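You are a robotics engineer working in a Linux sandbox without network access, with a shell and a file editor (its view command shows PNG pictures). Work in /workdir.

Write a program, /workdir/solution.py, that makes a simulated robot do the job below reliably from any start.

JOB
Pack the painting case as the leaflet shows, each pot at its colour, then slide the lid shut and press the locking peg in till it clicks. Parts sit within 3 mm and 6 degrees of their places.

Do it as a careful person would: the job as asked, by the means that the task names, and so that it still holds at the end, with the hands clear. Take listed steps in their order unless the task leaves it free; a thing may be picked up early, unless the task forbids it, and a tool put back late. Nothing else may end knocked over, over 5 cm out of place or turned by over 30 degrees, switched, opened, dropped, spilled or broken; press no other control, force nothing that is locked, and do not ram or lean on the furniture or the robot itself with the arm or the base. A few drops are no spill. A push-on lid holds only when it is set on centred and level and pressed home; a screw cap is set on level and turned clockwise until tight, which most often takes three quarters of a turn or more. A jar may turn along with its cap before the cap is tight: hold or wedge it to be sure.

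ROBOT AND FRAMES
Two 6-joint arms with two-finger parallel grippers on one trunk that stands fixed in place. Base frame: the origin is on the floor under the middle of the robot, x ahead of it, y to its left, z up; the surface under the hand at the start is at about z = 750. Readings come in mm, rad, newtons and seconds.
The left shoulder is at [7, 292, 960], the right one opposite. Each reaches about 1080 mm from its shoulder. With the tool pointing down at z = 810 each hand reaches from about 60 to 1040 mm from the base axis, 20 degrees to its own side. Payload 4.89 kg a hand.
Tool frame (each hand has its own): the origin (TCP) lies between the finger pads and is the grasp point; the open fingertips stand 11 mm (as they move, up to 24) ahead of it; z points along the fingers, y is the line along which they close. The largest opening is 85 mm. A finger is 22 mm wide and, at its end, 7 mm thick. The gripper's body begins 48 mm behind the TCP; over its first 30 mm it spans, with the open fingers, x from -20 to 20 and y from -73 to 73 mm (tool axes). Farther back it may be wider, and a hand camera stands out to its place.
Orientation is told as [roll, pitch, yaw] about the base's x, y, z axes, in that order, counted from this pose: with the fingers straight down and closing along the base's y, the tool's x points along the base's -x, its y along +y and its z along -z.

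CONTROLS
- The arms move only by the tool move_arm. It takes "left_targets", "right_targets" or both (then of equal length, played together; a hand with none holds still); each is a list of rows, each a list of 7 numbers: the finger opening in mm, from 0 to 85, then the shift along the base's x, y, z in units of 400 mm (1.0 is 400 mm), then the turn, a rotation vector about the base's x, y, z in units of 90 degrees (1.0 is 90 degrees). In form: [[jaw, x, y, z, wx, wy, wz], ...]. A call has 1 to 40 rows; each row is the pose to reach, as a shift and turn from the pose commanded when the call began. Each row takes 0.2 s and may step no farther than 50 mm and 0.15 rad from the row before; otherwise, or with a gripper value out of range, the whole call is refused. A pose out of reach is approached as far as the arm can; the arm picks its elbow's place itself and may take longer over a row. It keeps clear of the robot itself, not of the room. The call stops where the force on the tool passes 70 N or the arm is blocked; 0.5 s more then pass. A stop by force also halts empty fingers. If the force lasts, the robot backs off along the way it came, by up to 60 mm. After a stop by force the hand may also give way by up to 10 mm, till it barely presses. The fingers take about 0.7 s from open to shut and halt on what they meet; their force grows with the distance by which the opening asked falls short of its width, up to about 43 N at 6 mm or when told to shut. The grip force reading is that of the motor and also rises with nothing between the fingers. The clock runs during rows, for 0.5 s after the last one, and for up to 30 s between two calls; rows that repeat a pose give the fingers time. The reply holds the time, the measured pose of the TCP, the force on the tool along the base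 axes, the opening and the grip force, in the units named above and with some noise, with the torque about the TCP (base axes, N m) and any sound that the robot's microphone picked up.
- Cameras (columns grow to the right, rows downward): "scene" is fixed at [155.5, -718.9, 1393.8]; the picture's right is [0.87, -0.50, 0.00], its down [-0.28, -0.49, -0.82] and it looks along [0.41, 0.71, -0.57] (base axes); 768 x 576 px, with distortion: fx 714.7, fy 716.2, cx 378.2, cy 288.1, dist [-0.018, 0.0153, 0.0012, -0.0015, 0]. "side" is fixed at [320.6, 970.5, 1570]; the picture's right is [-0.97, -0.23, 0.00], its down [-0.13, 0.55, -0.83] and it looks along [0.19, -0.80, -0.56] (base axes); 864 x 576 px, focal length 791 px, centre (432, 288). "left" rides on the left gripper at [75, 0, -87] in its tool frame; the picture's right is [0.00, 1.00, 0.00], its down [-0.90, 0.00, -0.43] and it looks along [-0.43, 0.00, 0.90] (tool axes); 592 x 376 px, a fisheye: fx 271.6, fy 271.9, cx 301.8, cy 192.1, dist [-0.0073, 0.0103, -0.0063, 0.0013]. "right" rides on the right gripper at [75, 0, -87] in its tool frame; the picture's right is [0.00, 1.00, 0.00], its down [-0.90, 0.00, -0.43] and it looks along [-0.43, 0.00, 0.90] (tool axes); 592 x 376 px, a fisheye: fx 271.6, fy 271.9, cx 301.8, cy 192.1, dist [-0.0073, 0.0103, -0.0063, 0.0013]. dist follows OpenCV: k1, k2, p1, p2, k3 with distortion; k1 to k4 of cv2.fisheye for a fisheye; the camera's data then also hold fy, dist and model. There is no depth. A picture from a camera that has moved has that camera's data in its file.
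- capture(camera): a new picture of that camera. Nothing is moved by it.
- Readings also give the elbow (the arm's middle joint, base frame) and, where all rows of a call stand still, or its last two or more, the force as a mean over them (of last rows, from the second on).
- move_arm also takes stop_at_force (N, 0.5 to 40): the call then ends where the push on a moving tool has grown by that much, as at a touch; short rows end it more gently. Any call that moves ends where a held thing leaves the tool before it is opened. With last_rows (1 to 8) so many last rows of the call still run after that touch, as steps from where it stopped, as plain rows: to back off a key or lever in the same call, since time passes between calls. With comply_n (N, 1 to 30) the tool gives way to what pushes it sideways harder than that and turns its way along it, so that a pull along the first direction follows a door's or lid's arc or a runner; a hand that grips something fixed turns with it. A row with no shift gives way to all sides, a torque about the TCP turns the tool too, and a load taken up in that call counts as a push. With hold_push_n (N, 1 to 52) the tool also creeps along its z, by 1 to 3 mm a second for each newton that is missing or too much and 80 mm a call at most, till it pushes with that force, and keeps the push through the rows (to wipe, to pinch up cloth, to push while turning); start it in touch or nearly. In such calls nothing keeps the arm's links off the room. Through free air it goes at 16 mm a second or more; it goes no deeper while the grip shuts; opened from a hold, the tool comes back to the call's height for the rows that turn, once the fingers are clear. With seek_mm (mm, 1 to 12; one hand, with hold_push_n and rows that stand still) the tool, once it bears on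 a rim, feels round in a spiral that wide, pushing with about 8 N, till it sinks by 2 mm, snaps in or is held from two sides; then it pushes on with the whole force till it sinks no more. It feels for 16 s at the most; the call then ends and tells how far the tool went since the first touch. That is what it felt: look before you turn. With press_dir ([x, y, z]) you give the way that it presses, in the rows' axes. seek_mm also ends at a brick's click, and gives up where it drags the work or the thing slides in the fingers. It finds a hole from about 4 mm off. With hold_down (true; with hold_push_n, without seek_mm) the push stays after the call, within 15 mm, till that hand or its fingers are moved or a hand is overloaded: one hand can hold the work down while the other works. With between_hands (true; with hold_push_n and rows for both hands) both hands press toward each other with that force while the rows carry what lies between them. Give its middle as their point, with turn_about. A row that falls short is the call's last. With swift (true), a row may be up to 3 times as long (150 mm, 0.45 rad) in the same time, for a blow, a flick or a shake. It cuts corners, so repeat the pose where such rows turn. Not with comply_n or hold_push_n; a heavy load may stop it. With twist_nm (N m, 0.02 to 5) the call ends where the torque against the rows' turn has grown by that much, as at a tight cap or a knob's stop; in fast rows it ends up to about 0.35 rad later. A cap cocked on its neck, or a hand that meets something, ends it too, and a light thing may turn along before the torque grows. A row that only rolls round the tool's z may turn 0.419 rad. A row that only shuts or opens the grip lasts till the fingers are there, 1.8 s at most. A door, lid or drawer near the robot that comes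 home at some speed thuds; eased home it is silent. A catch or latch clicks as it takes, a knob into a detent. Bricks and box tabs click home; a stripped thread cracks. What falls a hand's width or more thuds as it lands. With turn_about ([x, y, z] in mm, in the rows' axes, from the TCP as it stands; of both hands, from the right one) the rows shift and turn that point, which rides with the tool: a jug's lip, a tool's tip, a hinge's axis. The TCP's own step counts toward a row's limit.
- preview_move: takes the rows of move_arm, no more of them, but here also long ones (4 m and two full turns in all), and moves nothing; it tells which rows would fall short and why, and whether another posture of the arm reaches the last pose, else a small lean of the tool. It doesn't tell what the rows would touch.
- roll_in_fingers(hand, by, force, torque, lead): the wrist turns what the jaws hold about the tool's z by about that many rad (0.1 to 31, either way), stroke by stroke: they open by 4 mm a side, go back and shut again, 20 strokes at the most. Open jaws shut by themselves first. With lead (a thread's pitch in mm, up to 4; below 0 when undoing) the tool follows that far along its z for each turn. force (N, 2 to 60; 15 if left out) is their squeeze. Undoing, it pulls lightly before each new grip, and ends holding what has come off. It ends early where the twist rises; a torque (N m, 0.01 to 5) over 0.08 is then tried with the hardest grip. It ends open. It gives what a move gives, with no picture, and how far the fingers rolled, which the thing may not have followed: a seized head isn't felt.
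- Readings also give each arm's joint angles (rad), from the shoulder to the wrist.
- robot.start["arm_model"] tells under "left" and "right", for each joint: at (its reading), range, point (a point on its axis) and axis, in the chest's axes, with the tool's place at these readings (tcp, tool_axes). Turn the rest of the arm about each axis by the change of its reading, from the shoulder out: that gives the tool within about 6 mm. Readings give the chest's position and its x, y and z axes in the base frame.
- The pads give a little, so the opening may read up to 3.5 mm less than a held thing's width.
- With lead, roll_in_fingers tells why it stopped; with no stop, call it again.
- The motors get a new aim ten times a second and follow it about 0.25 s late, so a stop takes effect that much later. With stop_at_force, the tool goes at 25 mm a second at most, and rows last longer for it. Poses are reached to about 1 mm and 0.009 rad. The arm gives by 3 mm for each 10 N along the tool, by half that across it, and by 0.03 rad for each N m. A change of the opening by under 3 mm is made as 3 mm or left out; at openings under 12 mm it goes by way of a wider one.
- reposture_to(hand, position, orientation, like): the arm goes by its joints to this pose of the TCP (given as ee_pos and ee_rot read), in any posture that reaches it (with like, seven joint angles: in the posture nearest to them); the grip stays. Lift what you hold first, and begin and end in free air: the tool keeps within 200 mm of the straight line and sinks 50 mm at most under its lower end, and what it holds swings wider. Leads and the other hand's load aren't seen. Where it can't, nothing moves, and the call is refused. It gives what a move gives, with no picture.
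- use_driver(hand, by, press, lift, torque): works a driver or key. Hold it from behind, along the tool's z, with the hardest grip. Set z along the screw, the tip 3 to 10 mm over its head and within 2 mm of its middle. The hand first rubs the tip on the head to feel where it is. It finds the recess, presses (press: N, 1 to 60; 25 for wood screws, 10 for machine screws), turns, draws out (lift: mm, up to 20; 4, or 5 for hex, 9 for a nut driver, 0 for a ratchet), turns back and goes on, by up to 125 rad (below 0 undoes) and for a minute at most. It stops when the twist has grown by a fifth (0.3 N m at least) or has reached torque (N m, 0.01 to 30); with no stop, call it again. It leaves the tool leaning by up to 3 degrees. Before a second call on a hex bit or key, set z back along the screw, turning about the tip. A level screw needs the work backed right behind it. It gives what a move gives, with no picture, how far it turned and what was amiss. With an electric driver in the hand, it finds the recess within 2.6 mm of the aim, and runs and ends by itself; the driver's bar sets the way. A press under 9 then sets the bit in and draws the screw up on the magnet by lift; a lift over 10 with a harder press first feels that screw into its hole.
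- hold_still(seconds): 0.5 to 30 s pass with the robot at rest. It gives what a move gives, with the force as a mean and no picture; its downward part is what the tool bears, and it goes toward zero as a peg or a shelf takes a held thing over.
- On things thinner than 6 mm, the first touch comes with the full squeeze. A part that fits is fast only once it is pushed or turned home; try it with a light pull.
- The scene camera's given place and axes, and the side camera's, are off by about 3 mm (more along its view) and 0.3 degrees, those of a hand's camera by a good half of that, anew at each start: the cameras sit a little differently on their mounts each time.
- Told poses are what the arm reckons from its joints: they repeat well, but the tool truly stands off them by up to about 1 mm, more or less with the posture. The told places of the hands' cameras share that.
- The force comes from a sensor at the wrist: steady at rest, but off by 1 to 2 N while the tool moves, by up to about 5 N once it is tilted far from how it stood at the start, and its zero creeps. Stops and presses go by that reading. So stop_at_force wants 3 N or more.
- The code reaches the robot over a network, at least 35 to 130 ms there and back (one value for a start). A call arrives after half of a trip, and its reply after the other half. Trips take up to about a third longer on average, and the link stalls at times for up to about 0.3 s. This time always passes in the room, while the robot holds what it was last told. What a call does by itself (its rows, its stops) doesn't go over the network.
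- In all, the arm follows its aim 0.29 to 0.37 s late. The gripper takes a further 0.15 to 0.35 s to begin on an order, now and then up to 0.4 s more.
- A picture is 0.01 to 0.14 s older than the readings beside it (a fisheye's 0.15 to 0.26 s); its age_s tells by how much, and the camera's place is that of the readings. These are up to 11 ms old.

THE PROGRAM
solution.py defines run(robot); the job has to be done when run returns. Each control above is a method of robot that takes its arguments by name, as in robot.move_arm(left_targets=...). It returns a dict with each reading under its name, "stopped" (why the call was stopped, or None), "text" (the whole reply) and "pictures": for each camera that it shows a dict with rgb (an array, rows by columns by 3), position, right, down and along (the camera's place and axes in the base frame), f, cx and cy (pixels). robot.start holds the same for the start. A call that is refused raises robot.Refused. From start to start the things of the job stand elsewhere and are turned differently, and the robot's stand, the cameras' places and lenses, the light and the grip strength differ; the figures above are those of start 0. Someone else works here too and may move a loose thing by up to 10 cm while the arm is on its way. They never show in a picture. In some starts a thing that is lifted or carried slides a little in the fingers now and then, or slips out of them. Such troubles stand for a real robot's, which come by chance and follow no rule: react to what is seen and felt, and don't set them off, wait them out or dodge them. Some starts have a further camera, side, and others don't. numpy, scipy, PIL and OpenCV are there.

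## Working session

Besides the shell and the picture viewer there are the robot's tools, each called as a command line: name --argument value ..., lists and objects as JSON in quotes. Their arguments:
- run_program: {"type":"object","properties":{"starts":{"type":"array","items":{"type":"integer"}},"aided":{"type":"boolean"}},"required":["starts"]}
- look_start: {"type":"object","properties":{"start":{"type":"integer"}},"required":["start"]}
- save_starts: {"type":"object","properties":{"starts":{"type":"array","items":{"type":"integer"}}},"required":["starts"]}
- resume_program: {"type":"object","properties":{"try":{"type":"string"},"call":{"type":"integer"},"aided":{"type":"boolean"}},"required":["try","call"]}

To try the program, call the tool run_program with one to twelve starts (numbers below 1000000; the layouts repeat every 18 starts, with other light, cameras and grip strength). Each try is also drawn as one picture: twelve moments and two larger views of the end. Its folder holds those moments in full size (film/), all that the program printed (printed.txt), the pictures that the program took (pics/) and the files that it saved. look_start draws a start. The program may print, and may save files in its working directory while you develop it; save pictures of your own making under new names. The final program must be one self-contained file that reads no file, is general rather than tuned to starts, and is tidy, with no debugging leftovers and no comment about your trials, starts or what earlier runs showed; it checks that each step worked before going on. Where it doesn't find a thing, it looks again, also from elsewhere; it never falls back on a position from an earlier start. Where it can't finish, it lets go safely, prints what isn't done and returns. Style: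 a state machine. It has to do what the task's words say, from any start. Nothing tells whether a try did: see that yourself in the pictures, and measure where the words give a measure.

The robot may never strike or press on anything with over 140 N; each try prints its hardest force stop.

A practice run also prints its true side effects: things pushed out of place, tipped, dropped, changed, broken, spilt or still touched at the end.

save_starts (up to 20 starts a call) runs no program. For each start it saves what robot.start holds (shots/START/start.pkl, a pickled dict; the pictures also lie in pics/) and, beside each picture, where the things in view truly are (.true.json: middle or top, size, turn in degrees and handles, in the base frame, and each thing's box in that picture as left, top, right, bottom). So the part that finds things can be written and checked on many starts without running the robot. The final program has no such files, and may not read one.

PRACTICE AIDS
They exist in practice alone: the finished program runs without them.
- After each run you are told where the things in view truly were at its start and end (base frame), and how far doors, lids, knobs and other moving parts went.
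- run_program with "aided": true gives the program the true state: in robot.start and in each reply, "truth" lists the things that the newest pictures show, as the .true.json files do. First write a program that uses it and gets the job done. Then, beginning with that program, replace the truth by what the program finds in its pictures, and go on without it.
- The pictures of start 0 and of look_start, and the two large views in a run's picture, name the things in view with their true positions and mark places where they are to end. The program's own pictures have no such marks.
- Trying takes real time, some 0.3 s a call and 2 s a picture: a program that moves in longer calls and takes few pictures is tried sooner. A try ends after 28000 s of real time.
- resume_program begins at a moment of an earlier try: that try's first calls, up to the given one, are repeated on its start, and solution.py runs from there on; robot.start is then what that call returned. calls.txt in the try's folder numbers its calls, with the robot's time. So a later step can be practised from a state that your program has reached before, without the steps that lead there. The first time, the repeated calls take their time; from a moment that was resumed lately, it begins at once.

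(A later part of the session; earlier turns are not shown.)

```bash
cd /workdir && cat src/i_job.py | sed -n 1,420p
```

```text
# ---------------------------------------------------------------------------------------------
# The job. Each state is a method that returns the next state.
# ---------------------------------------------------------------------------------------------

MOST_SETBACKS = 8
SLIDE = 6                   # by how much a part may sink in the fingers on its way
SEATED = 2.5                # a part that stops higher than this above its seat is in doubt
HEAVIEST_PART = 2.4         # less than the case weighs
BOARD_GRID = box(np.arange(-205, 120, 8), np.arange(-365, 380, 8), [0])
OVERVIEWS = [(x, y, 1060) for y in (40, 300, -220) for x in (600, 480, 700)]
STATIONS = [(-75, 220), (-75, -240), (-75, 0), (-170, -240), (-170, 220), (-170, 0),
            (30, -260), (30, 240), (-75, -400), (-75, 400)]
CASE_STATIONS = [(20, 40), (-50, -50), (40, 170)]


class GiveUp(Exception):
    """The job can't be finished."""


class Job:
    def __init__(self, robot):
        self.robot = robot
        self.readings = dict(robot.start)
        self.left, self.right = (Arm(robot, side, self.readings) for side in ('left', 'right'))
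        self.arm = self.left
        self.overviews = itertools.chain(
            (arm.view(robot.start['pictures'][arm.side]) for arm in (self.left, self.right)),
            map(self.overview, OVERVIEWS))
        self.case = None
        self.parts = []
        self.part = None
        self.sightings = {tint: [] for tint in TINTS}   # the loose parts' poses as last seen
        self.mirages = {tint: [] for tint in TINTS}     # sightings that a closer look disproved
        self.bare = np.zeros(len(BOARD_GRID), bool)     # where the board was seen to be free
        self.review_due = False     # whether the packed parts are to be looked over
        self.whereabouts = None     # the pose of the part in work, as last seen
        self.grip = None            # how it is to be gripped
        self.failed_grips = []
        self.tare = 0               # what the hand bears without it
        self.held = None            # its pose in the tool's axes
        self.misses = 0             # how often it failed to go in since it was gripped

    def run(self):
        state = self.find_case
        while state:
            try:
                state = state()
            except (Setback, self.robot.Refused) as setback:
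                print(f'{self.part.name if self.part else "case"}: {setback}')
                state = self.recover
            except GiveUp as reason:
                print(f'Stopping: {reason}')
                state = self.finish

    # What is known about the room ------------------------------------------------------------

    def at(self, x, y, z, yaw=0):
        """An upright tool pose in the case's axes."""
        return self.case @ upright_tool((x, y, z), yaw)

    @property
    def lid(self):
        return next(part for part in self.parts if part.kind is LID)

    def in_grooves(self, frame):
        """Whether the part in work is the lid, and caught under the rails in this pose."""
        x, y, z = carry(inverse(self.case @ self.lid.place), frame[:3, 3])
        return self.part.kind is LID and abs(x) < 6 and -215 < y < 10 and abs(z) < 9

    def packed_solids(self, apart_from=None):
        return [(part.kind.whole, self.case @ part.place) for part in self.parts
                if part.packed and part is not apart_from]

    def loose_solids(self, apart_from=None):
        kinds = {part.tint: part.kind for part in self.parts}
        return [(kinds[tint].whole, frame) for tint, frames in self.sightings.items()
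                for frame in frames if not (apart_from is not None and tint == self.part.tint
                                            and norm(frame[:3, 3] - apart_from[:3, 3]) < 15)]

    def surroundings(self, apart_from=None):
        return [(CASE, self.case), *self.packed_solids(), *self.loose_solids(apart_from)]

    def over_case(self, point, margin=0):
        x, y, _ = carry(inverse(self.case), point)
        return abs(x) < 66 + margin and abs(y) < 124 + margin

    def ground_under(self, point):
        """The height of the case's floor, the board or the table at a point."""
        if self.over_case(point):
            return self.case[2, 3] + CASE_FLOOR
        x, y, _ = carry(inverse(self.case), point)
        on_board = abs(x + 45) < 170 and abs(y - 4) < 380
        return self.case[2, 3] - (0 if on_board else BOARD_THICKNESS)

    def floor_under(self, point):
        """The height of what a thing at this point would rest on."""
        if self.over_case(point):
            return self.case[2, 3] + (43 if self.lid.packed else 15)
        return self.ground_under(point)

    def within_bounds(self, point):
        x, y, _ = carry(inverse(self.case), point)
        return -340 < x < 200 and abs(y) < 540

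    def shares(self, view, tint):
        """Where the picture has a tint, apart from known things that have much the same."""
        known = [(view.hand, view.tool, 2)]
        known += [(part.kind.whole, self.case @ part.place, 2) for part in self.parts
                  if part.packed and part.kind is not LID and tint in (part.tint, 'brass')]
        if self.lid.packed:
            known = [known[0], (LID.marks, self.case @ self.lid.place, 2)]
        known += [(RING, self.case @ part.place, 2) for part in self.parts
                  if part.kind is POT and not part.packed and tint in (part.tint, 'brass')]
        if tint in ('brown', 'brass'):
            known += [(WALLS, self.case, 2)]
            known += [(part.kind.whole, frame, 4) for part in self.parts
                      if part.tint not in (tint, 'brass') for frame in self.sightings[part.tint]]
        unknown = ~np.any([view.mask(*thing) for thing in known], axis=0)
        return cv2.GaussianBlur(view.tint(tint) * unknown, (0, 0), 1.0)

    def starts(self, view, kind, shares, pixels, limit=STEEP):
        """The most promising poses for a patch of colour, if it has a fitting size and place."""
        spots = view.on_plane(pixels, self.case[2, 3] + 10)
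        middle, size = spots.mean(0), norm(np.ptp(spots, axis=0)) / kind.length
        if not (self.within_bounds(middle) and view.faces(middle, limit) and 0.25 < size < 3):
            return []
        may_lean = (kind is not LID and self.over_case(middle, kind.length / 2)
                    and any(part.setbacks for part in self.parts))
        ranked = sorted(guesses(view, kind, shares, pixels, self.floor_under(middle), may_lean),
                        key=lambda guess: -guess[0])
        return [frame for merit, frame in ranked[:6] if merit > max(0.2, 0.7 * ranked[0][0])]

    def find_all(self, view, kind, tint, screens):
        """The parts of one kind and tint that a picture shows, the likeliest first."""
        shares, found = self.shares(view, tint), []
        for pixels in itertools.islice(blobs(shares), 10):
            while len(pixels) >= 30:
                starts = self.starts(view, kind, shares, pixels)
                frame, quality = best_fit([view], kind, tint, starts[:4], screens, strict=True)
                if quality <= GOOD_FIT:
                    break
                found.append((quality, frame))
                explained = view.mask(kind.whole, frame)
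                shares[explained] = 0
                rest = pixels[~explained[pixels[:, 1], pixels[:, 0]]]
                pixels = rest if len(rest) < 0.8 * len(pixels) else []
        return [frame for _, frame in sorted(found, key=lambda pair: -pair[0])]

    def chart(self, view, screens=()):
        """Notes where a picture shows the board to be bare, and where not."""
        board = carry(self.case, BOARD_GRID)
        seen = view.sees(board, [(CASE, self.case), *screens]) & view.faces(board, 50)
        if seen.any():
            self.bare[seen] = sample(view.tint('grey'), view.project(board[seen])) > 0.5

    def scan(self, view):
        """Updates the sightings of all loose parts from a picture."""
        self.chart(view)
        screens = [(CASE, self.case), *self.packed_solids()]
        loose = [part for part in self.parts if not part.packed]
        loose.sort(key=lambda part: (part.kind is PEG, part.kind is RIB))
        for tint, kind in {part.tint: part.kind for part in loose}.items():
            found = [frame for frame in self.find_all(view, kind, tint, screens)
                     if all(norm(frame[:2, 3] - old[:2, 3]) > 15 for old in self.mirages[tint])]
            unseen = [frame for frame in self.sightings[tint]
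                      if all(norm(frame[:2, 3] - new[:2, 3]) > 20 for new in found)
                      and not (view.faces(frame[:3, 3]) and
                               view.sees(carry(frame, kind.whole.edges[::7]), screens, 15).all())]
            self.sightings[tint] = (found + unseen)[:sum(part.tint == tint for part in loose)]

    def sight_case(self, view, screens=()):
        """Follows the case, which has play on its board. Tells whether it was seen."""
        if self.lid.packed:
            return self.sight_lid(view, screens)
        case, share = fit_case(view, self.case, [*self.packed_solids(), *screens])
        if share > CASE_SEEN:
            self.case = case
        return share > CASE_SEEN

    def sight_lid(self, view, screens=()):
        """Follows the shut case by its lid."""
        lid, quality = fit_part([view], LID, self.lid.tint, self.case @ self.lid.place,
                                (4, 4, 0.02, 0.01, 0.01, 2), [(WALLS, self.case), *screens])
        if quality > GOOD_FIT:
            self.case = lid @ inverse(self.lid.place)
        return quality > GOOD_FIT

    # Moving about ----------------------------------------------------------------------------

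    def other(self, arm):
        return self.right if arm is self.left else self.left

    def ceiling(self):
        """The height over which nothing stands."""
        return 8 + max(carry(frame, solid.corners)[:, 2].max() for solid, frame in
                       [(CASE, self.case), *self.packed_solids(), *self.loose_solids()])

    def load(self):
        """Where the held part may reach, in the tool's axes: it may slide, or even swing down."""
        corners = carry(self.held, self.part.kind.whole.corners) + SLIDE * Z
        if self.grip.purpose == 'move':
            return np.vstack([corners, norm(corners).max() * Z])
        return corners

    def lifted(self, tool, opening, load=None):
        """The tool pose raised, if need be, till the hand and its load clear everything."""
        points = hand_solid(opening).corners
        if load is not None:
            points = np.vstack([points, load])
        return shifted(tool, max(0, self.ceiling() - carry(tool, points)[:, 2].min()) * Z)

    def travel(self, arm, goal, opening=None, rest=3):
        """Up, across and down to a goal, with whatever the hand holds."""
        laden = arm.gripped_width is not None
        load = self.load() if laden else None
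        start, end = (self.lifted(tool, min(arm.width, 28), load) for tool in (arm.tool, goal))
        if start[2, 3] > arm.tool[2, 3] + 2:
            arm.reach(start, pace=12 if laden else 30)
        slow = laden and self.part.kind is LID
        arm.reach(end, goal, opening=opening, pace=25 if laden else 45,
                  twist=3.5 if slow else 8, rest=rest)

    def park(self, arm):
        spot = upright_tool(self.case[:3, 3] + (-60, 370 * arm.sign, 220), 0)
        if norm(spot[:3, 3] - arm.tool[:3, 3]) > 20:
            self.travel(arm, spot, WIDE_OPEN, rest=0)

    def work_at(self, point):
        """Takes the hand on the side of a point, and gets the other out of its way."""
        offset = point[1] - self.case[1, 3]
        if abs(offset) > 150:
            self.arm = self.left if offset > 0 else self.right
        self.park(self.other(self.arm))

    # States: getting to know the room --------------------------------------------------------

    def find_case(self):
        """Looks for the case in the first pictures, then from one overview after the other."""
        for view in self.overviews:
            case = spot_case(view)
            if case is not None:
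                self.case = case
                return self.calibrate
        raise GiveUp('the case was not found')

    def overview(self, position):
        arm = self.left if position[1] > 0 else self.right
        idle = self.other(arm)
        idle.move(upright_tool((550, 430 * idle.sign, 1060), 0))
        arm.move(upright_tool(position, 0), rest=3)
        return arm.look()

    def calibrate(self):
        """Each hand looks at the case from four sides, then over its half of the board."""
        for arm, station in ((self.right, STATIONS[1]), (self.left, STATIONS[0])):
            self.arm = arm
            self.park(self.other(arm))
            views = []
            for y, yaw, roll in ((-30, -90, 0), (0, 0, 22), (0, 0, -22), (50, 90, 0)):
                self.travel(arm, nudged(self.at(0, y, 105, yaw), [0, 0, 0, roll, 0, 0]), WIDE_OPEN)
                views.append(arm.look())
            case, share = calibrate(views, self.case)
            if share < CASE_SEEN:
                arm.mount.error = np.zeros(6)
                return self.find_case
            arm.mount.cast = board_cast(views[1], case)
            if arm is self.right:
                self.case, self.parts = case, leaflet_steps(well_colours(views[-1], case))
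            else:
                offset = self.case[:3, 3] - case[:3, 3]
                arm.mount.offset, arm.aim = arm.mount.offset + offset, shifted(arm.aim, offset)
            self.survey(station)
        return self.choose

    def survey(self, station):
        self.work_at(carry(self.case, (*station, 0)))
        self.travel(self.arm, self.at(*station, 215), WIDE_OPEN)
        self.scan(self.arm.look())

    def follow_case(self):
        """Looks from high above for a case that was not seen. Tells whether it has moved."""
        before, contents = self.case, [part for part in self.parts if part.packed]
        for station in CASE_STATIONS:
            self.travel(self.arm, self.at(*station, 215))
            view = self.arm.look()
            case = spot_case(view, before[2, 3], contents)
            if case is not None:
                self.case = case
            if case is not None or self.sight_case(view):
                return norm(difference(self.case, before)) > 3
        raise Setback('the case is not where it was')

    # States: one part after the other --------------------------------------------------------

    def choose(self):
        self.part = next((part for part in self.parts if not part.packed), None)
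        if self.part is None:
            return self.finish
        self.whereabouts, self.failed_grips = self.case @ self.part.place, []
        return self.review if self.review_due and not self.lid.packed else self.search

    def review(self):
        """Makes sure that all is still in its place: after trouble, and before the lid goes on."""
        self.work_at(self.case[:3, 3])
        self.travel(self.arm, self.at(0, 30, 140, 90), WIDE_OPEN)
        view = self.arm.look()
        if not self.sight_case(view) and self.follow_case():
            return self.review
        packed = [part for part in self.parts if part.packed]
        covered = any(part.kind is CANDLE for part in packed)
        for part in packed:
            if not (part.kind is RIB and covered or self.looks_packed(view, part)):
                part.packed = False
                self.sightings[part.tint].append(self.case @ part.place)
        self.review_due = False
        return self.choose

    def search(self):
        """Looks round till all loose parts of this sort are sighted, and goes by the nearest."""
        part, last = self.part, self.whereabouts[:3, 3]
        count = sum(other.tint == part.tint and not other.packed for other in self.parts)
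        if part.setbacks > MOST_SETBACKS:
            raise GiveUp(f'the {part.name} could not be put in its place')
        x, y, _ = carry(inverse(self.case), last)
        for station in sorted(STATIONS, key=lambda station: norm(np.subtract(station, (x, y)))):
            if len(self.sightings[part.tint]) < count:
                self.survey(station)
        if not self.sightings[part.tint]:
            if not self.mirages[part.tint]:
                raise GiveUp(f'the {part.name} was not found')
            self.mirages[part.tint].clear()
            return self.search
        self.sightings[part.tint].sort(key=lambda frame: norm(frame[:3, 3] - last))
        self.whereabouts = self.sightings[part.tint][0]
        return self.locate

    def plan_grip(self):
        """The grip with the most room for the fingers, less what it costs in turns and detours."""
        part, frame = self.part, self.whereabouts
        obstacles = [(FITTINGS, self.case), *self.packed_solids(), *self.loose_solids(frame)]

        def cost(grip):
            total = grip.cost + abs(lean_and_yaw(grip.tool)[3] - part.yaws[0]) / 900
            if grip.purpose == 'pack':
                seat = self.seat(inverse(grip.tool) @ frame)
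                total += abs(lean_and_yaw(seat)[3] - part.yaws[0]) / 200
            total += 2.2 * sum(grip.resembles(failed) for failed in self.failed_grips)
            return total - 0.6 * (self.grip is not None and grip.resembles(self.grip))

        best, merit = None, -np.inf
        for family in (proper_grips, makeshift_grips):
            if family is makeshift_grips and (part.kind is LID or merit > AMPLE_ROOM - MOVE_COST):
                break
            grips = [grip for grip in family(part, frame) if self.arm.can_turn_to(grip.tool)]
            for price, grip in sorted(zip(map(cost, grips), grips), key=lambda pair: pair[0]):
                if grip.play - price > merit:
                    room = grip.room = clearance(grip, obstacles)
                    best, merit = max((best, merit), (grip, min(room, 3 * room - 5) - price),
                                      key=lambda pair: pair[1])
        if best is None:
            self.sightings[part.tint] = self.sightings[part.tint][1:]
            raise Setback('it lies so that it cannot be gripped')
        lowest = carry(best.tool, hand_solid(best.width).corners)[:, 2].min()
        best.tool = shifted(best.tool, max(0, self.ground_under(frame[:3, 3]) + 0.5 - lowest) * Z)
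        return best

    def locate(self):
        """Looks at the part from aside and from right above its grip."""
        self.work_at(self.whereabouts[:3, 3])
        arm, views, self.grip = self.arm, [], None
        while True:
            self.grip = self.plan_grip()
            opening = self.grip.opening
            hover = self.lifted(self.grip.approach, opening)
            if len(views) > 1 and norm(difference(hover, arm.tool)) < 16:
                return self.grasp
            if not views:
                inward = np.sign(hover[:3, 1] @ (self.case[:3, 3] - hover[:3, 3]) + 1e-6)
                hover, opening = shifted(hover, 55 * inward * hover[:3, 1] + 35 * Z), WIDE_OPEN
            self.travel(arm, hover, opening)
            if len(views) > 3:
                return self.grasp
            views.append(arm.look())
            self.measure(views)

    def measure(self, views):
        """Finds the part near where it was last seen, in all views at once."""
        part, last = self.part, self.whereabouts
        starts = [last] if part.kind is LID else [last, last @ pose(rotation=UPSIDE_DOWN)]
        for view in views[-2:]:
            shares, pixel = self.shares(view, part.tint), view.project(last[:3, 3])
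            patches = sorted(blobs(shares), key=lambda pixels: norm(pixels - pixel).min())
            for pixels in patches[:1]:
                starts += self.starts(view, part.kind, shares, pixels, limit=65)
        screens = self.surroundings(last)
        frame, quality = best_fit(views, part.kind, part.tint, starts, screens)
        others = [seen for seen in self.sightings[part.tint]
                  if min(norm(seen[:3, 3] - near[:3, 3]) for near in (last, frame)) > 15]
        if quality < GOOD_FIT:
            self.sightings[part.tint] = others
            self.mirages[part.tint].append(last)
            raise Setback('it is not where it was last seen')
        place = self.case @ part.place
        if part.kind is POT and norm(frame[:3, 3] - place[:3, 3]) < 5:
            # A pot can't lean down in its well, though it seems to against the coloured ring.
            level, quality = fit_part(views, POT, part.tint, place, (3, 3, 6, 0.3, 0.3, 2),
                                      screens, (5, 3))
            if quality > GOOD_FIT and self.in_place(part, level):
                frame = level
        self.whereabouts, self.sightings[part.tint] = frame, [frame, *others]

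    def grasp(self):
        arm, part, grip = self.arm, self.part, self.grip
        if part.kind is not LID and self.in_place(part, self.whereabouts):
            return self.tamp_peg if part.kind is PEG else self.note_packed
        if self.way_out() is not None:
            return self.drag
        self.tare = arm.read('force')[2]
        arm.move(grip.approach, grip.tool, opening=grip.opening, pace=5, stop_at_force=5)
        blocked = norm(arm.tool[:3, 3] - grip.tool[:3, 3]) > 2.5
```

```bash
cd /workdir && cat src/i_job.py | sed -n 420,760p
```

```text
        blocked = norm(arm.tool[:3, 3] - grip.tool[:3, 3]) > 2.5
        if grip.purpose == 'move' or not blocked:
            arm.move(opening=0)
        if arm.opening or not grip.holds(part.kind, arm.width, arm.read('force')[2] - self.tare):
            self.failed_grips.append(grip)
            arm.move(opening=grip.opening)
            arm.move(grip.approach, pace=15)
            raise Setback('the fingers met something on their way down' if blocked
                          else 'the fingers did not close on it')
        arm.gripped_width, self.misses = arm.width, 0
        self.held = inverse(arm.tool) @ self.whereabouts
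        if grip.purpose == 'move':      # the part may still turn to its thinnest in the fingers
            arm.gripped_width = min(arm.width, part.kind.thickness)
        else:
            self.held = squared(part.kind, self.held)
        self.sightings[part.tint] = self.sightings[part.tint][1:]
        return self.slide_lid if self.in_grooves(self.whereabouts) else self.lift

    def lift(self):
        """A part that lay in the case is raised bit by bit, to feel that the case stays behind."""
        arm = self.arm
        if self.part.kind is not LID and self.over_case(self.whereabouts[:3, 3]):
            top = self.lifted(arm.aim, arm.width, self.load())
            for step in path(arm.aim, top, 12, 1):
                arm.reach(step, pace=4, rest=2)
                if self.tare - arm.read('force')[2] > HEAVIEST_PART:
                    self.failed_grips.append(self.grip)
                    arm.move(self.grip.tool, pace=2.5, stop_at_force=10)
                    self.let_go()
                    raise Setback('it is caught in the case')
        return self.align if self.grip.purpose == 'pack' else self.set_down

    def seat(self, held):
        """The tool pose that holds the part in its place."""
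        part = self.part
        goal, options = self.case @ part.place, []
        lean = turn(Y, -np.sign(part.place[0, 3]) * 9) if part.kind is CANDLE else np.eye(3)
        for yaw in part.yaws:
            wanted = self.case @ pose(rotation=lean) @ upright_tool((0, 0, 0), yaw)
            tool = equivalent(part.kind, goal, wanted @ held) @ inverse(held)
            options.append((norm(difference(tool, wanted)[3:]), tool))
        return min(options, key=lambda option: option[0])[1]

    def height_above_seat(self):
        return self.arm.tool[2, 3] - self.seat(self.held)[2, 3]

    def inspect(self):
        """Looks how the part sits in the fingers, and gives the picture."""
        part, view = self.part, self.arm.look()

        def fit(pitch, spread, reaches):
            pivot = pose((0, 0, 15), turn(Y, pitch)) @ pose((0, 0, -15))
            return fit_part([view], part.kind, part.tint, view.tool @ pivot @ self.held, spread,
                            reaches=reaches, axes=view.tool[:3, :3])

        frame, steady = fit(0, (0.1, 0.5, 0.05, 0.03, 0.05, 0.2), (3,))
        slid, quality = max((fit(pitch, (0.5, 0.5, 6, 0.1, 5, 0.3), (16, 8, 4))
                             for pitch in ((0,) if steady > 0.7 else (0, -12, 12, -24, 24))),
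                            key=lambda result: result[1])
        if quality < 0.62:
            slid, quality = max((slid, quality), fit(0, (4, 0.5, 6, 0.1, 5, 0.3), (16, 8, 4)),
                                key=lambda result: result[1])
        before, after = (view.project(carry(equivalent(part.kind, option, frame),
                                            part.kind.whole.corners)) for option in (frame, slid))
        if part.kind is LID or (quality > steady + 0.08 and norm(after - before).max() > 2.5):
            frame = slid
        if max(quality, steady) > 0.4:
            self.held = inverse(view.tool) @ frame
        return view

    def align(self):
        """Sees the held part and the case in one picture."""
        arm, part = self.arm, self.part
        spot = shifted(self.seat(self.held), self.case[:3, :2] @ part.handling.inspect)
        self.travel(arm, self.lifted(spot, arm.width, self.load()))
        view = self.inspect()
        if part.kind is LID:
            return self.enter_lid
        seen = self.sight_case(view, [(part.kind.whole, view.tool @ self.held)])
        if not seen and self.follow_case():
            return self.align
        return self.enter_rib if part.kind is RIB else self.insert

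    def enter_rib(self):
        """Brings the rib in between the rails. The two ribs lean on opposite sides."""
        arm, part = self.arm, self.part
        side = (-1) ** (self.parts.index(part) + self.misses)
        frame = equivalent(RIB, self.case @ part.place, self.seat(self.held) @ self.held)
        across, along = side * self.case[:3, 0], side * self.case[:3, 1]
        tools = [nudged(frame, np.r_[shift * across + height * Z, tilt * along])
                 @ inverse(self.held) for shift, height, tilt in RIB_ENTRY]
        self.travel(arm, tools[0], rest=0)
        arm.move(*tools[1:], shifted(tools[-1], -25 * Z), pace=2.5,
                 stop_at_force=part.handling.push)
        return self.release if self.height_above_seat() < part.handling.caught else self.withdraw

    def insert(self):
        """Lowers the part by feel; where it lands beside its seat, tries a little aside."""
        arm, part = self.arm, self.part
        seat, entry = self.seat(self.held), part.handling.depth + 4
        self.travel(arm, shifted(seat, entry * Z), rest=0)
        for shift in [(0, 0), *part.handling.search]:
            goal = shifted(seat, self.case[:3, :2] @ shift)
            if any(shift):
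                arm.move(shifted(arm.aim, 2 * Z), shifted(goal, entry * Z), pace=2, rest=1)
            arm.move(shifted(goal, -4 * Z), pace=2.5, stop_at_force=part.handling.push)
            height = self.height_above_seat()
            if height < part.handling.caught:
                return self.press_peg if part.kind is PEG else self.release
            entry = height + 2
        return self.withdraw

    def withdraw(self):
        self.misses += 1
        self.arm.reach(shifted(self.arm.aim, 25 * Z), pace=8)
        if self.misses > 3:
            raise Setback('it did not go into its place')
        return self.align

    def lid_tool(self, gap, lift=0, dip=0):
        """The tool pose that holds the lid a gap short of shut, lifted and its nose dipped."""
        lid = shifted(self.part.place, (0, -gap, lift))
        pivot = pose(carry(lid, self.part.handling.tip))
        dipped = nudged(pivot, [0, 0, 0, -dip, 0, 0]) @ inverse(pivot) @ lid
        return self.case @ dipped @ inverse(self.held)

    def lid_gap(self):
        return -(inverse(self.case @ self.part.place) @ self.arm.tool @ self.held)[1, 3]

    def enter_lid(self):
        """The side walls centre the lid's nose; dipped onto the grooves' floors, it slips in."""
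        arm, lift = self.arm, LID_LIFTS[self.misses]
        arm.reach(self.lid_tool(LID_RUN, 14), self.lid_tool(LID_RUN, 7), pace=8)
        stuck = arm.move(self.lid_tool(LID_RUN, lift), self.lid_tool(218, lift),
                         self.lid_tool(210, lift, 1.8), self.lid_tool(185, lift, 1.8),
                         pace=3, twist=0.5, stop_at_force=7)
        return self.draw_lid if stuck else self.slide_lid

    def slide_lid(self):
        """Slides the lid on till it stops."""
        for gap in (120, 50, -7):
            if gap < self.lid_gap() and self.arm.move(self.lid_tool(gap), pace=5, stop_at_force=5):
                break
        if self.lid_gap() > 4:
            return self.draw_lid
        # The hand gives way after a stop and takes the lid along, so it leans on once more.
        self.arm.move(shifted(self.arm.aim, 3.5 * self.case[:3, 1]), pace=1, rest=2)
        return self.release

    def draw_lid(self):
        """Draws a lid that has jammed back out of its grooves."""
        self.arm.move(self.lid_tool(LID_RUN, 1), pace=5, stop_at_force=12)
        if self.lid_gap() < LID_RUN - 10:
            raise Setback('it is stuck in its grooves')
        return self.withdraw

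    def press(self, depth):
        """Presses straight down, and tells whether that ended with the click of a catch."""
        self.arm.move(shifted(self.arm.aim, -depth * Z), pace=1.5, stop_at_force=26)
        return any(sound in self.readings['text'] for sound in ('snap', 'click'))

    def press_peg(self):
        clicked = self.press(17)
        self.let_go()
        return self.check if clicked else self.tamp_peg

    def tamp_peg(self):
        """Presses a peg that has not clicked yet with the tips of the shut fingers."""
        arm = self.arm
        head = self.at(*carry(self.part.place, (0, 0, 16 + finger_reach(0))), self.part.yaws[0])
        self.travel(arm, shifted(head, 17 * Z), opening=0)
        home = self.press(28) or abs(arm.tool[2, 3] - head[2, 3]) < 1.5
        arm.reach(shifted(arm.aim, 30 * Z), pace=10)
        if not home:
            raise Setback('it did not click')
        return self.check

    def let_go(self):
        """Opens the fingers a little and draws the hand back."""
        arm = self.arm
        self.whereabouts = arm.tool @ self.held
        arm.gripped_width = None
        arm.move(opening=max(13, arm.width + 8))
        arm.reach(arm.aim @ pose((0, 0, -35)), pace=15)

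    def release(self):
        """Lets go. A part that has stopped short of its seat is then measured from two sides."""
        part, height = self.part, self.height_above_seat()
        self.let_go()
        if part.kind is LID or height < SEATED:
            return self.check
        part.setbacks += 1
        self.sightings[part.tint].insert(0, self.whereabouts)
        return self.search

    def in_place(self, part, frame):
        distance, angle = deviation(part.kind, frame, self.case @ part.place)
        return distance < 2.4 and angle < 4.5

    def looks_packed(self, view, part):
        screens = [(CASE, self.case), *self.packed_solids(apart_from=part)]
        frame, quality = fit_part([view], part.kind, part.tint, self.case @ part.place,
                                  (3, 3, 0.3, 0.3, 0.3, 2), screens, (5, 3))
        if part.kind is BRUSH and reversal([view], frame) > 0.33:
            return False
        return quality > GOOD_FIT and self.in_place(part, frame)

    def check(self):
        arm, part = self.arm, self.part
        x, y, _ = part.place[:3, 3]
        self.travel(arm, self.at(x * 0.5, -60 if part.kind is LID else y + 15, 100, part.yaws[0]),
                    WIDE_OPEN)
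        view = arm.look()
        if part.kind is LID:
            in_place = self.sight_lid(view)
        else:
            seen = self.sight_case(view, [(part.kind.whole, self.case @ part.place)])
            if not seen and self.follow_case():
                return self.check
            in_place = self.looks_packed(view, part)
        if not in_place:
            self.sightings[part.tint].insert(0, self.whereabouts)
            raise Setback('it does not sit in its place')
        return self.note_packed

    def note_packed(self):
        self.part.packed = True
        self.review_due |= self.part.kind is BRUSH
        self.sightings[self.part.tint] = [frame for frame in self.sightings[self.part.tint]
                                          if norm(frame[:3, 3] - self.whereabouts[:3, 3]) > 15]
        return self.choose

    # States: trouble and the end -------------------------------------------------------------

    def way_out(self):
        """In the case's axes, the way off a wall that leaves no room to grip the part, or None."""
        x, y, _ = carry(inverse(self.case), self.whereabouts[:3, 3])
        beyond = abs(x) - 66, abs(y) - 124
        if self.grip.room > 0.7 + 0.7 * len(self.failed_grips) or max(beyond) > 30:
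            return None
        if max(beyond) < 0:
            return -np.sign(x) * X if abs(x) > 22 else None
        return np.sign(x) * X if beyond[0] > beyond[1] else np.sign(y) * Y

    def drag(self):
        """Draws the part off a wall of the case, under the tips of the shut fingers."""
        arm, way = self.arm, self.way_out()
        spot = carry(inverse(self.case), self.whereabouts[:3, 3])
        if self.over_case(self.whereabouts[:3, 3]):
            spot[:2] = np.clip(spot[:2], (-46, -97), (46, 105))
        else:
            spot += max(0, np.abs(way) @ (66, 124, 0) + 20 - way @ spot) * way
        centre = self.at(*spot + finger_reach(0) * Z, 90 * abs(way[1]))
        way = self.case[:3, :3] @ way
        self.travel(arm, self.lifted(centre, 0), opening=0, rest=0)
        arm.move(centre, pace=2.5, stop_at_force=4)
        arm.move(shifted(arm.aim, -1.2 * Z), rest=2)
        arm.move(shifted(arm.aim, 34 * way), pace=2.5, stop_at_force=8)
        self.whereabouts = shifted(self.whereabouts, 22 * way)
        self.sightings[self.part.tint][0] = self.whereabouts
        self.part.setbacks += 1
        self.failed_grips = []
        return self.search

    def free_spot(self, tool):
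        """A shift along the board that puts the held part and the hand on bare board."""
        taken = KDTree(carry(self.case, BOARD_GRID[~self.bare])[:, :2])
        points = carry(tool, np.vstack([hand_solid(self.arm.width + 8).edges[::3],
                                        carry(self.held, self.part.kind.whole.edges[::3])]))
        low = points[points[:, 2] < self.case[2, 3] + 55, :2]
        side = self.arm.sign * np.arange(150, 331, 15)
        spots = carry(self.case, box(np.arange(-150, 61, 15), side, [0]))
        middle = spots.mean(0)
        return max(spots, key=lambda spot: min(taken.query(low + spot[:2])[0].min(), 30)
                   - norm(spot - middle) / 30) * (1, 1, 0)

    def set_down(self):
        """Stands or lays the held part on the board, so that it can be gripped anew."""
        arm, part = self.arm, self.part
        self.park(self.other(arm))
        self.travel(arm, self.lifted(self.at(-80, 230 * arm.sign, 100), arm.width, self.load()))
        view = arm.look() if self.grip.purpose == 'move' else self.inspect()
        self.chart(view, [(part.kind.whole, view.tool @ self.held)])
        tools = [upright_tool((0, 0, 0), arm.sign * yaw) for yaw in (100, 10)]
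        tools = [pose(rotation=shortest_turn(tool[:3, :3] @ self.grip.top, Z)) @ tool
                 for tool in tools]
        tool = tools[int((tools[0] @ self.held)[0, 2] > 0.7)]
        corners = carry(tool @ self.held, part.kind.whole.corners)
        tool = shifted(tool, (*-corners.mean(0)[:2], self.case[2, 3] - corners[:, 2].min()))
        part.setbacks += 0.5
        self.lower(shifted(tool, self.free_spot(tool)))
        return self.search

    def put_back(self):
        """Returns the held part to where it was taken from."""
        self.lower(equivalent(self.part.kind, self.whereabouts, self.grip.tool @ self.held)
                   @ inverse(self.held))
        return self.choose

    def lower(self, tool):
        self.travel(self.arm, self.lifted(tool, self.arm.width, self.load()), rest=0)
        self.arm.move(shifted(tool, -5 * Z), pace=2.5, stop_at_force=4)
        self.let_go()
        self.sightings[self.part.tint].insert(0, self.whereabouts)

    def recover(self):
        """Frees the hand and looks where the part has got to."""
        arm, part = self.arm, self.part
        if part is None:
            return self.find_case
        part.setbacks += 1
        self.review_due = True
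        if part.setbacks > MOST_SETBACKS + 3:
            raise GiveUp('the hand cannot move as it should')
        if arm.gripped_width is not None:
            if not self.in_grooves(arm.tool @ self.held):
                return self.put_back
            self.let_go()
            self.sightings[part.tint] = [self.whereabouts]
            return self.search
        if arm.opening == 0:
            self.whereabouts = pose(arm.tool[:3, 3])
            arm.move(opening=max(20, arm.width + 8))
        x, y, _ = carry(inverse(self.case), self.whereabouts[:3, 3])
        self.survey((np.clip(x, -170, 30), np.clip(y, -400, 400)))
        return self.search

    def finish(self):
        for arm in (self.arm, self.other(self.arm)):
            arm.gripped_width = None
            with contextlib.suppress(Setback, self.robot.Refused):
                arm.move(opening=min(WIDE_OPEN, arm.width + 8))
                if self.case is not None:
                    self.park(arm)
        missing = [part.name for part in self.parts if not part.packed]
        print(f'Not in place: {", ".join(missing)}' if missing or not self.parts
              else 'The case is packed, shut and locked.')


def run(robot):
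    Job(robot).run()
```

```bash
cd /workdir && cat src/a_geometry.py src/b_kit.py src/c_view.py
```

```text
"""Packs the painting case, slides its lid shut and presses the locking peg in.

The case and the parts are found by fitting their outlines to the hand cameras' pictures. A state
machine (Job) then takes one part after the other, in the leaflet's order:

    find_case > calibrate > choose, till no part is left > finish
    choose > [review] > search > locate > grasp > lift > align, and then for
        a rib:                  enter_rib > release
        a pot, candle or brush: insert > release
        the lid:                enter_lid > slide_lid > release
        the peg:                insert > press_peg > [tamp_peg]
    and on to check > note_packed > choose

A part that does not go in is tried again after withdraw or draw_lid. One that lies badly is first
brought into a better place by drag or set_down. Any other setback leads to recover.

Lengths are in mm, angles in degrees, forces in N; poses are 4 x 4 matrices in the base frame.
"""
import contextlib
import functools
import itertools
from dataclasses import dataclass

import cv2
import numpy as np
from scipy.spatial import ConvexHull, KDTree
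from scipy.spatial.transform import Rotation

# ---------------------------------------------------------------------------------------------
# Geometry
# ---------------------------------------------------------------------------------------------

X, Y, Z = np.eye(3)


def turn(axis, degrees):
    return Rotation.from_rotvec(np.radians(degrees) * np.asarray(axis, float)).as_matrix()


def pose(position=(0, 0, 0), rotation=np.eye(3)):
    result = np.eye(4)
    result[:3, :3], result[:3, 3] = rotation, position
    return result


def inverse(frame):
    return pose(-frame[:3, :3].T @ frame[:3, 3], frame[:3, :3].T)


def carry(frame, points):
    return np.asarray(points, float) @ frame[:3, :3].T + frame[:3, 3]


def shifted(frame, shift):
    return pose(frame[:3, 3] + shift, frame[:3, :3])


def nudged(frame, step):
    """The frame shifted by step[:3] and turned about its own origin by step[3:]."""
    return pose(frame[:3, 3] + step[:3], turn(step[3:], 1) @ frame[:3, :3])


def difference(frame, origin):
    """The step that nudges origin onto frame."""
    rotation = Rotation.from_matrix(frame[:3, :3] @ origin[:3, :3].T)
    return np.r_[frame[:3, 3] - origin[:3, 3], np.degrees(rotation.as_rotvec())]


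def norm(vectors):
    return np.linalg.norm(vectors, axis=-1)


def unit(vectors):
    return vectors / np.maximum(norm(vectors), 1e-9)[..., None]


def angle_between(a, b):
    return np.degrees(np.arctan2(norm(np.cross(a, b)), np.dot(a, b)))


def shortest_turn(start, goal):
    axis = np.cross(start, goal)
    if norm(axis) < 1e-6:
        axis = np.cross(start, X if abs(start[0]) < 0.9 else Y)
    return turn(unit(axis), angle_between(start, goal))


def heading(vector):
    return np.degrees(np.arctan2(vector[1], vector[0]))


def circle(radius, z, count=28, centre=(0, 0)):
    angles = np.linspace(0, 2 * np.pi, count, endpoint=False)
    return np.c_[centre[0] + radius * np.cos(angles), centre[1] + radius * np.sin(angles),
                 np.full(count, z)]


def box(xs, ys, zs):
    return np.array(list(itertools.product(xs, ys, zs)), float)


def prism(corners, zs):
    return np.array([(x, y, z) for x, y in corners for z in zs], float)


def lathe(*rings):
    """A convex body of revolution from (radius, z) pairs."""
    return np.vstack([circle(radius, z) for radius, z in rings])


def mirrored(*pieces, axis=0):
    flip = np.where(np.arange(3) == axis, -1, 1)
    return [*pieces, *(piece * flip for piece in pieces)]


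def along_line(start, end, spacing):
    count = max(1, round(norm(np.subtract(end, start)) / spacing))
    return start + np.outer((np.arange(count) + 0.5) / count, np.subtract(end, start))


class Solid:
    """A union of convex pieces, each given by its corner points."""

    def __init__(self, pieces, spacing=2.0):
        self.pieces = pieces
        self.corners = np.vstack(pieces)
        self.bounds = self.corners.min(0), self.corners.max(0)
        planes, samples = [], []
        for piece in pieces:
            hull = ConvexHull(piece)
            planes.append(np.unique(hull.equations.round(5), axis=0))
            for face, neighbours in enumerate(hull.neighbors):
                for corner, other in enumerate(neighbours):
                    first, second = hull.equations[[face, other], :3]
                    if other > face and first @ second < 0.9999:
                        start, end = piece[np.delete(hull.simplices[face], corner)]
                        samples += [(point, unit(end - start), first, second)
                                    for point in along_line(start, end, spacing)]
        most = max(map(len, planes))
        self.planes = np.array([np.resize(piece, (most, 4)) for piece in planes], np.float32)
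        self.edges, self.tangents, self.first, self.second = np.swapaxes(samples, 0, 1)

    def along_normals(self, vectors):
        """The components of vectors along the normal of each face of each piece."""
        return (vectors @ self.planes[..., :3].reshape(-1, 3).T).reshape(-1, *self.planes.shape[:2])

    def gap(self, frame, points, reach):
        """Rough least distance of points from the surface, up to reach; below zero inside."""
        local = carry(inverse(frame), points).astype(np.float32)
        local = local[(np.abs(local - np.clip(local, *self.bounds)) < reach).all(1)]
        return (self.along_normals(local) + self.planes[..., 3]).max(2).min(initial=reach)

    def blocks(self, frame, eye, points):
        """Which of the sight lines from eye to points pass through the solid."""
        start = carry(inverse(frame), eye).astype(np.float32)
        lines = carry(inverse(frame), points).astype(np.float32) - start
        height = self.planes[..., :3] @ start + self.planes[..., 3]
        rate = self.along_normals(lines) + 1e-9
        crossing = -height / rate
        entry = np.where(rate < 0, crossing, 0).max(2)
        leave = np.where(rate > 0, crossing, 1).min(2)
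        return (np.maximum(entry, 0) < np.minimum(leave, 1)).any(1)

    def outline(self, frame, eye):
        """Points of the outline as seen from eye and the outward directions, in own axes."""
        own_eye = carry(inverse(frame), eye)
        sight = self.edges - own_eye
        rim = (sight * self.first).sum(1) * (sight * self.second).sum(1) < 0
        points, sight = self.edges[rim], sight[rim]
        outward = unit(np.cross(self.tangents[rim], sight))
        outward *= np.sign((outward * (self.first + self.second)[rim]).sum(1))[:, None]
        free = ~self.blocks(np.eye(4), own_eye, points + 0.5 * outward + sight + 0.5 * outward)
        return points[free], outward[free]


# ---------------------------------------------------------------------------------------------
# The kit. Case axes: x across, y from the low front wall to the pots, z up from the underside.
# ---------------------------------------------------------------------------------------------

CASE_HEIGHT = 48
FRONT_WALL_HEIGHT = 39
TABLE_HEIGHT, BOARD_THICKNESS = 750, 9
PEG_HOLE = np.array([0, -117, FRONT_WALL_HEIGHT])
WELLS = [(-24, 96), (24, 96), (-24, 62), (24, 62)]
RING_HEIGHT, RING_RADIUS = 13.2, 16.35
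RIB_SLOTS = (-68, -2)
POT_COLOURS = ('red', 'green', 'blue', 'yellow')

WALLS = Solid([
    box((-66, 66), (-124, -110), (0, FRONT_WALL_HEIGHT)),
    box((-66, 66), (118, 124), (0, CASE_HEIGHT)),
    *mirrored(box((60, 66), (-124, 124), (0, FRONT_WALL_HEIGHT)),
              box((63, 66), (-124, 124), (0, 44)),
              prism([(66, -92), (63, -92), (60, -82), (60, 124), (66, 124)], (44, CASE_HEIGHT)),
              *(box((54, 60), (slot + side * 3.3, slot + side * 7.3), (0, 30))
                for slot in RIB_SLOTS for side in (-1, 1)))], spacing=6)
CASE_FLOOR = 5
FITTINGS = Solid([*WALLS.pieces, box((-60, 60), (42, 118), (0, 13))], spacing=6)
CASE = Solid([*FITTINGS.pieces, box((-66, 66), (-124, 124), (0, CASE_FLOOR))], spacing=6)
RING = Solid([lathe((RING_RADIUS + 1, RING_HEIGHT - 20.5), (RING_RADIUS + 1, RING_HEIGHT - 20))], 9)


@dataclass
class Kind:
    """A kind of part. Own axes: z up, or along a round part; the origin in its middle."""
    name: str
    body: Solid                 # what has the part's colour
    rests: list                 # (rotation, height of the origin) for each way it may rest
    round: bool = False
    long_axis: np.ndarray = None
    plain: Solid = None         # pieces of another colour that stick out of the body
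    marks: Solid = None         # pieces of another colour that are seen against the body

    def __post_init__(self):
        self.whole = Solid([piece for solid in (self.body, self.plain, self.marks) if solid
                            for piece in solid.pieces], spacing=4)
        self.thickness, self.girth, self.length = np.sort(np.ptp(self.whole.corners, axis=0))


LYING, UPSIDE_DOWN = turn(Y, 90), turn(X, 180)
RIB = Kind('rib', Solid([
    box((-59.5, 59.5), (-3, 3), (-13, -4)),
    box((-23.3, 23.3), (-3, 3), (-13, 3.5)),
    *mirrored(box((46.7, 59.5), (-3, 3), (-13, 13)), box((5.2, 23.3), (-3, 3), (-13, 13)))], 1.5),
    [(np.eye(3), 13), (UPSIDE_DOWN, 13), (turn(X, 90), 3)], long_axis=X)
POT = Kind('pot', Solid([lathe((12, -15.5), (13, -14.5), (13, 7.5)),
                         lathe((14, 7.5), (14, 14.7), (13.2, 15.5))]),
           [(np.eye(3), 15.5), (UPSIDE_DOWN, 15.5), (LYING, 13.5)], round=True,
           plain=Solid([lathe((13.2, 15.5), (13.2, 15.6))]))
CANDLE = Kind('candle', Solid([
    lathe((11, 66), (11, -30), (10.6, -34), (9.1, -40), (5.6, -48), (1.2, -55)),
    lathe((1.2, -55), (1.2, -64.5))]), [(LYING, 15)], round=True, long_axis=Z)
BRUSH = Kind('brush', Solid([lathe((3.6, 69), (4.5, 68), (4.5, -35))]), [(LYING, 11)], round=True,
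             long_axis=Z, plain=Solid([lathe((4.15, -35), (2.6, -53)),
                                       lathe((2.6, -53), (2.9, -57), (0.2, -69))]))
BRUSH_REVERSED = pose((0, 0, 34), UPSIDE_DOWN)     # leaves its handle where it is
LID = Kind('lid', Solid([prism([(62.5, -121), (62.5, 113), (58.5, 121), (-58.5, 121),
                                (-62.5, 113), (-62.5, -121)], (-2, 2))], spacing=4),
           [(turn(Z, -90), 8)], long_axis=Y,
           marks=Solid([box((-7, 7), (-72.5, -12.5), (2, 18)),
                        lathe((3.75, 2), (3.75, 2.1)) + (0, -114, 0)]))
PEG = Kind('peg', Solid([lathe((7, 0), (7.5, 0.5), (7.5, 14.2), (5.7, 16)),
                         lathe((2, -16), (3, -14), (3, 0))]),
           [(np.eye(3), 16), (UPSIDE_DOWN, 16), (LYING, 7.5)], round=True,
           plain=Solid([lathe((5.7, 16), (5.7, 16.1))]))

# Ranges of hue, saturation and brightness (the board's is 1), once the board is made grey.
TINTS = {'red': ((-14, 14), (0.48, 2), (0.25, 9)),
         'green': ((85, 170), (0.28, 2), (0.2, 9)),
         'blue': ((195, 245), (0.25, 2), (0.2, 9)),
         'yellow': ((36, 66), (0.5, 2), (0.4, 9)),
         'brass': ((6, 66), (0.57, 2), (0.25, 9)),
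         'glint': ((45, 190), (-1, 2), (1.4, 9)),
         'purple': ((255, 295), (0.22, 2), (0.2, 9)),
         'pink': ((-62, -2), (0.11, 0.5), (0.5, 9)),
         'brown': ((8, 28.5), (0.24, 2), (0.15, 1.45)),
         'grey': ((-999, 999), (-1, 0.17), (0.45, 1.3)),
         'white': ((-999, 999), (-1, 0.17), (1.38, 9))}


def finger_reach(opening):
    """How far the fingertips stand ahead of the TCP."""
    return np.sqrt(57.5 ** 2 - (opening / 2 - 5.7) ** 2) - 33


@functools.lru_cache(maxsize=64)
def hand_solid(opening):
    """The gripper in tool axes."""
    tip, side = finger_reach(opening), opening / 2
    pad = box((-11, 11), (side, side + 7.5), (tip - 38, tip))
    back = np.vstack([box((-8, 8), (side, side + 9), [tip - 4]),
                      box((-8, 8), (side, side + 15), (tip - 20, tip - 45))])
    links = np.vstack([box((-16, 16), (side + 1, side + 14), [tip - 38]),
                       box((-18, 18), (side, side + 31), [tip - 47]),
                       box((-19, 19), (min(side, 14), 66), [-76])])
    body = [box((-20, 20), (-40, 40), (-80, -62)), lathe((39, -85), (42, -180))]
    return Solid([*mirrored(pad, back, links, axis=1), *body], spacing=5)


# ---------------------------------------------------------------------------------------------
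# Pictures
# ---------------------------------------------------------------------------------------------

STEEP = 46                  # the largest angle from the vertical at which parts are looked for


class Mount:
    """What is learnt about an arm: how far its readings are off, its camera's error and cast."""

    def __init__(self):
        self.offset = np.zeros(3)
        self.error = np.zeros(6)
        self.cast = np.ones(3)


class View:
    """One picture of a hand's fisheye camera."""

    def __init__(self, picture, mount, tool, opening):
        self.mount, self.tool, self.hand = mount, tool, hand_solid(opening)
        self.rgb = np.asarray(picture['rgb'], np.float32)
        axes = np.array([picture['right'], picture['down'], picture['along']]).T
        self.told = pose(picture['position'] + mount.offset, Rotation.from_matrix(axes).as_matrix())
        self.focus = np.array([picture['f'], picture['fy']])
        self.centre = np.array([picture['cx'], picture['cy']])
        self.distortion = np.r_[picture['dist'][::-1], 1]
        self.size = np.array(self.rgb.shape[1::-1])
        self.tints = {}
        balanced = cv2.GaussianBlur(self.rgb, (0, 0), 0.8) / mount.cast.astype(np.float32)
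        hue, saturation, value = cv2.split(cv2.cvtColor(balanced, cv2.COLOR_RGB2HSV))
        grey = ((saturation < 0.1) & (value > 70) & (value < 200))[:int(self.centre[1])]
        level = np.median(value[:len(grey)][grey]) if grey.sum() > 2000 else 125
        self.colour = (hue, saturation, value / min(level, 170))

    @property
    def frame(self):
        return self.told @ nudged(np.eye(4), self.mount.error)

    @property
    def eye(self):
        return self.frame[:3, 3]

    def project(self, points):
        local = carry(inverse(self.frame), points)
        radius = np.maximum(norm(local[..., :2]), 1e-9)
        angle = np.arctan2(radius, local[..., 2])
        scale = angle * np.polyval(self.distortion, angle ** 2) / radius
        return local[..., :2] * scale[..., None] * self.focus + self.centre

    def rays(self, pixels):
        offset = (np.asarray(pixels, float) - self.centre) / self.focus
        angle = bent = norm(offset)
        for _ in range(5):
            angle = bent / np.polyval(self.distortion, angle ** 2)
        local = np.concatenate([unit(offset) * np.sin(angle)[..., None],
                                np.cos(angle)[..., None]], -1)
        return local @ self.frame[:3, :3].T

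    def on_plane(self, pixels, height):
        rays = self.rays(pixels)
        return self.eye + rays * ((height - self.eye[2]) / np.minimum(rays[..., 2:], -0.05))

    def covers(self, pixels, margin=5):
        """Which pixels lie in the picture and within the lens's circle."""
        inside = ((pixels >= margin) & (pixels < self.size - margin)).all(-1)
        return inside & (norm(pixels - self.centre) < self.focus[0] - margin)

    def sees(self, points, screens=(), margin=5):
        """Which points are in the picture and hidden neither by the hand nor by screens."""
        seen = self.covers(self.project(points), margin)
        for solid, frame in [(self.hand, self.tool), *screens]:
            seen[seen] = ~solid.blocks(frame, self.eye, points[seen])
        return seen

    def faces(self, point, limit=STEEP):
        """Whether a point is seen steeply enough to tell what lies there."""
        return angle_between(self.eye - point, Z) < limit

    def mask(self, solid, frame, margin=2):
        """The pixels that a solid covers."""
        mask = np.zeros(self.rgb.shape[:2], np.uint8)
        for piece in solid.pieces:
            corners = carry(frame, piece)
            between = (corners[:8, None] + corners[None, -8:]).reshape(-1, 3) / 2
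            hull = cv2.convexHull(np.rint(self.project(np.vstack([corners, between])))
                                  .astype(np.int32))
            cv2.fillConvexPoly(mask, hull, 1)
        return cv2.dilate(mask, np.ones((2 * margin + 1,) * 2)) > 0

    def tint(self, name):
        """How well each pixel matches a colour, from 0 to 1."""
        if name not in self.tints:
            hue, saturation, brightness = self.colour
            middle = np.mean(TINTS[name][0])
            channels = ((hue - middle + 180) % 360 - 180 + middle, saturation, brightness)
            share = 1
            for values, (low, high), soft in zip(channels, TINTS[name], (5, 0.1, 0.25)):
                share = share * np.clip(np.minimum(values - low, high - values) / soft + 0.5, 0, 1)
            if name == 'brass':
                rimmed = cv2.blur((share > 0.5).astype(np.float32), (25, 25)) > 0.03
                share = np.maximum(share, rimmed * np.maximum(*map(self.tint, ('glint', 'white'))))
                share = cv2.morphologyEx(share, cv2.MORPH_CLOSE, np.ones((4, 4)))
            self.tints[name] = share.astype(np.float32)
        return self.tints[name]

    def normals(self, points, tangents, outward):
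        """Pixel positions of edge points, and the edge's outward normals in the picture."""
        pixels = self.project(points)
        along = unit(self.project(points + 0.1 * tangents) - pixels)
        normals = along[:, ::-1] * (1, -1)
        side = ((self.project(points + 0.1 * outward) - pixels) * normals).sum(1)
        return pixels, normals * np.sign(side)[:, None]


def sample(image, pixels):
    pixels = np.asarray(pixels, np.float32)
    grid = pixels.reshape(len(pixels), -1, 2)
    values = cv2.remap(image, grid, None, cv2.INTER_LINEAR, borderMode=cv2.BORDER_REPLICATE)
    return values.reshape(pixels.shape[:-1] + image.shape[2:])


def profiles(image, pixels, normals, reach):
    """The image along the normals, at half-pixel steps out to reach on both sides."""
    steps = np.arange(-2 * reach, 2 * reach + 1) / 2
    return sample(image, pixels[:, None] + steps[:, None] * normals[:, None])


def falls(lines, width):
    """How much each profile falls at every step, smoothed over about width pixels."""
    steps = np.arange(-4 * width, 4 * width + 1)
    kernel = -steps * np.exp(-0.5 * (steps / (1.4 * width)) ** 2)
    kernel = (2 * kernel / np.abs(kernel).sum()).astype(np.float32)
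    return cv2.filter2D(lines.astype(np.float32), -1, kernel[None],
                        borderType=cv2.BORDER_REPLICATE)


def strongest(response, reach):
    """Offset in pixels and height of each row's peak within reach of its middle."""
    middle, span = response.shape[1] // 2, int(2 * reach)
    steps = np.arange(-span, span + 1)
    index = (response[:, middle + steps] * (1 - 0.4 * (steps / span) ** 2)).argmax(1)
    rows, column = np.arange(len(response)), middle + steps[index]
    for _ in range(2):
        column = np.clip(column + np.sign(response[rows, column + 1] - response[rows, column - 1])
                         .astype(int) * (np.maximum(response[rows, column + 1],
                                                    response[rows, column - 1])
                                         > response[rows, column]), 1, 2 * middle - 1)
    before, peak, after = (response[rows, column + step] for step in (-1, 0, 1))
    fraction = np.clip(0.5 * (before - after) / np.minimum(before - 2 * peak + after, -1e-6), -1, 1)
    return (column + fraction - middle) / 2, peak


def solve(residuals, start, spread, scale):
    """One robust Gauss-Newton descent of residuals(x) -> (errors, weights), x drawn to zero."""
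    x = np.array(start, float)
    errors, weights = residuals(x)
    slopes = np.column_stack([(residuals(x + 0.02 * step)[0] - errors) / 0.02
                              for step in np.eye(len(x))])
    step = np.zeros(len(x))
    for tolerance in (4 * scale, 2 * scale, scale, scale, scale):
        trust = weights / (1 + ((errors + slopes @ step) / tolerance) ** 2) ** 2
        stiffness = slopes.T @ (trust[:, None] * slopes) + np.diag(1 / np.square(spread))
        step = -np.linalg.solve(stiffness, slopes.T @ (trust * errors) + x / np.square(spread))
    return x + step


def blobs(shares):
    """The pixels of each patch of colour, largest first."""
    mask = cv2.morphologyEx((shares > 0.5).astype(np.uint8), cv2.MORPH_OPEN, np.ones((2, 2)))
    mask = cv2.morphologyEx(mask, cv2.MORPH_CLOSE, np.ones((5, 5)))
    _, labels, stats, _ = cv2.connectedComponentsWithStats(mask)
    for index in 1 + np.argsort(-stats[1:, cv2.CC_STAT_AREA]):
        if stats[index, cv2.CC_STAT_AREA] >= 30:
            yield np.argwhere(labels == index)[:, ::-1]
```

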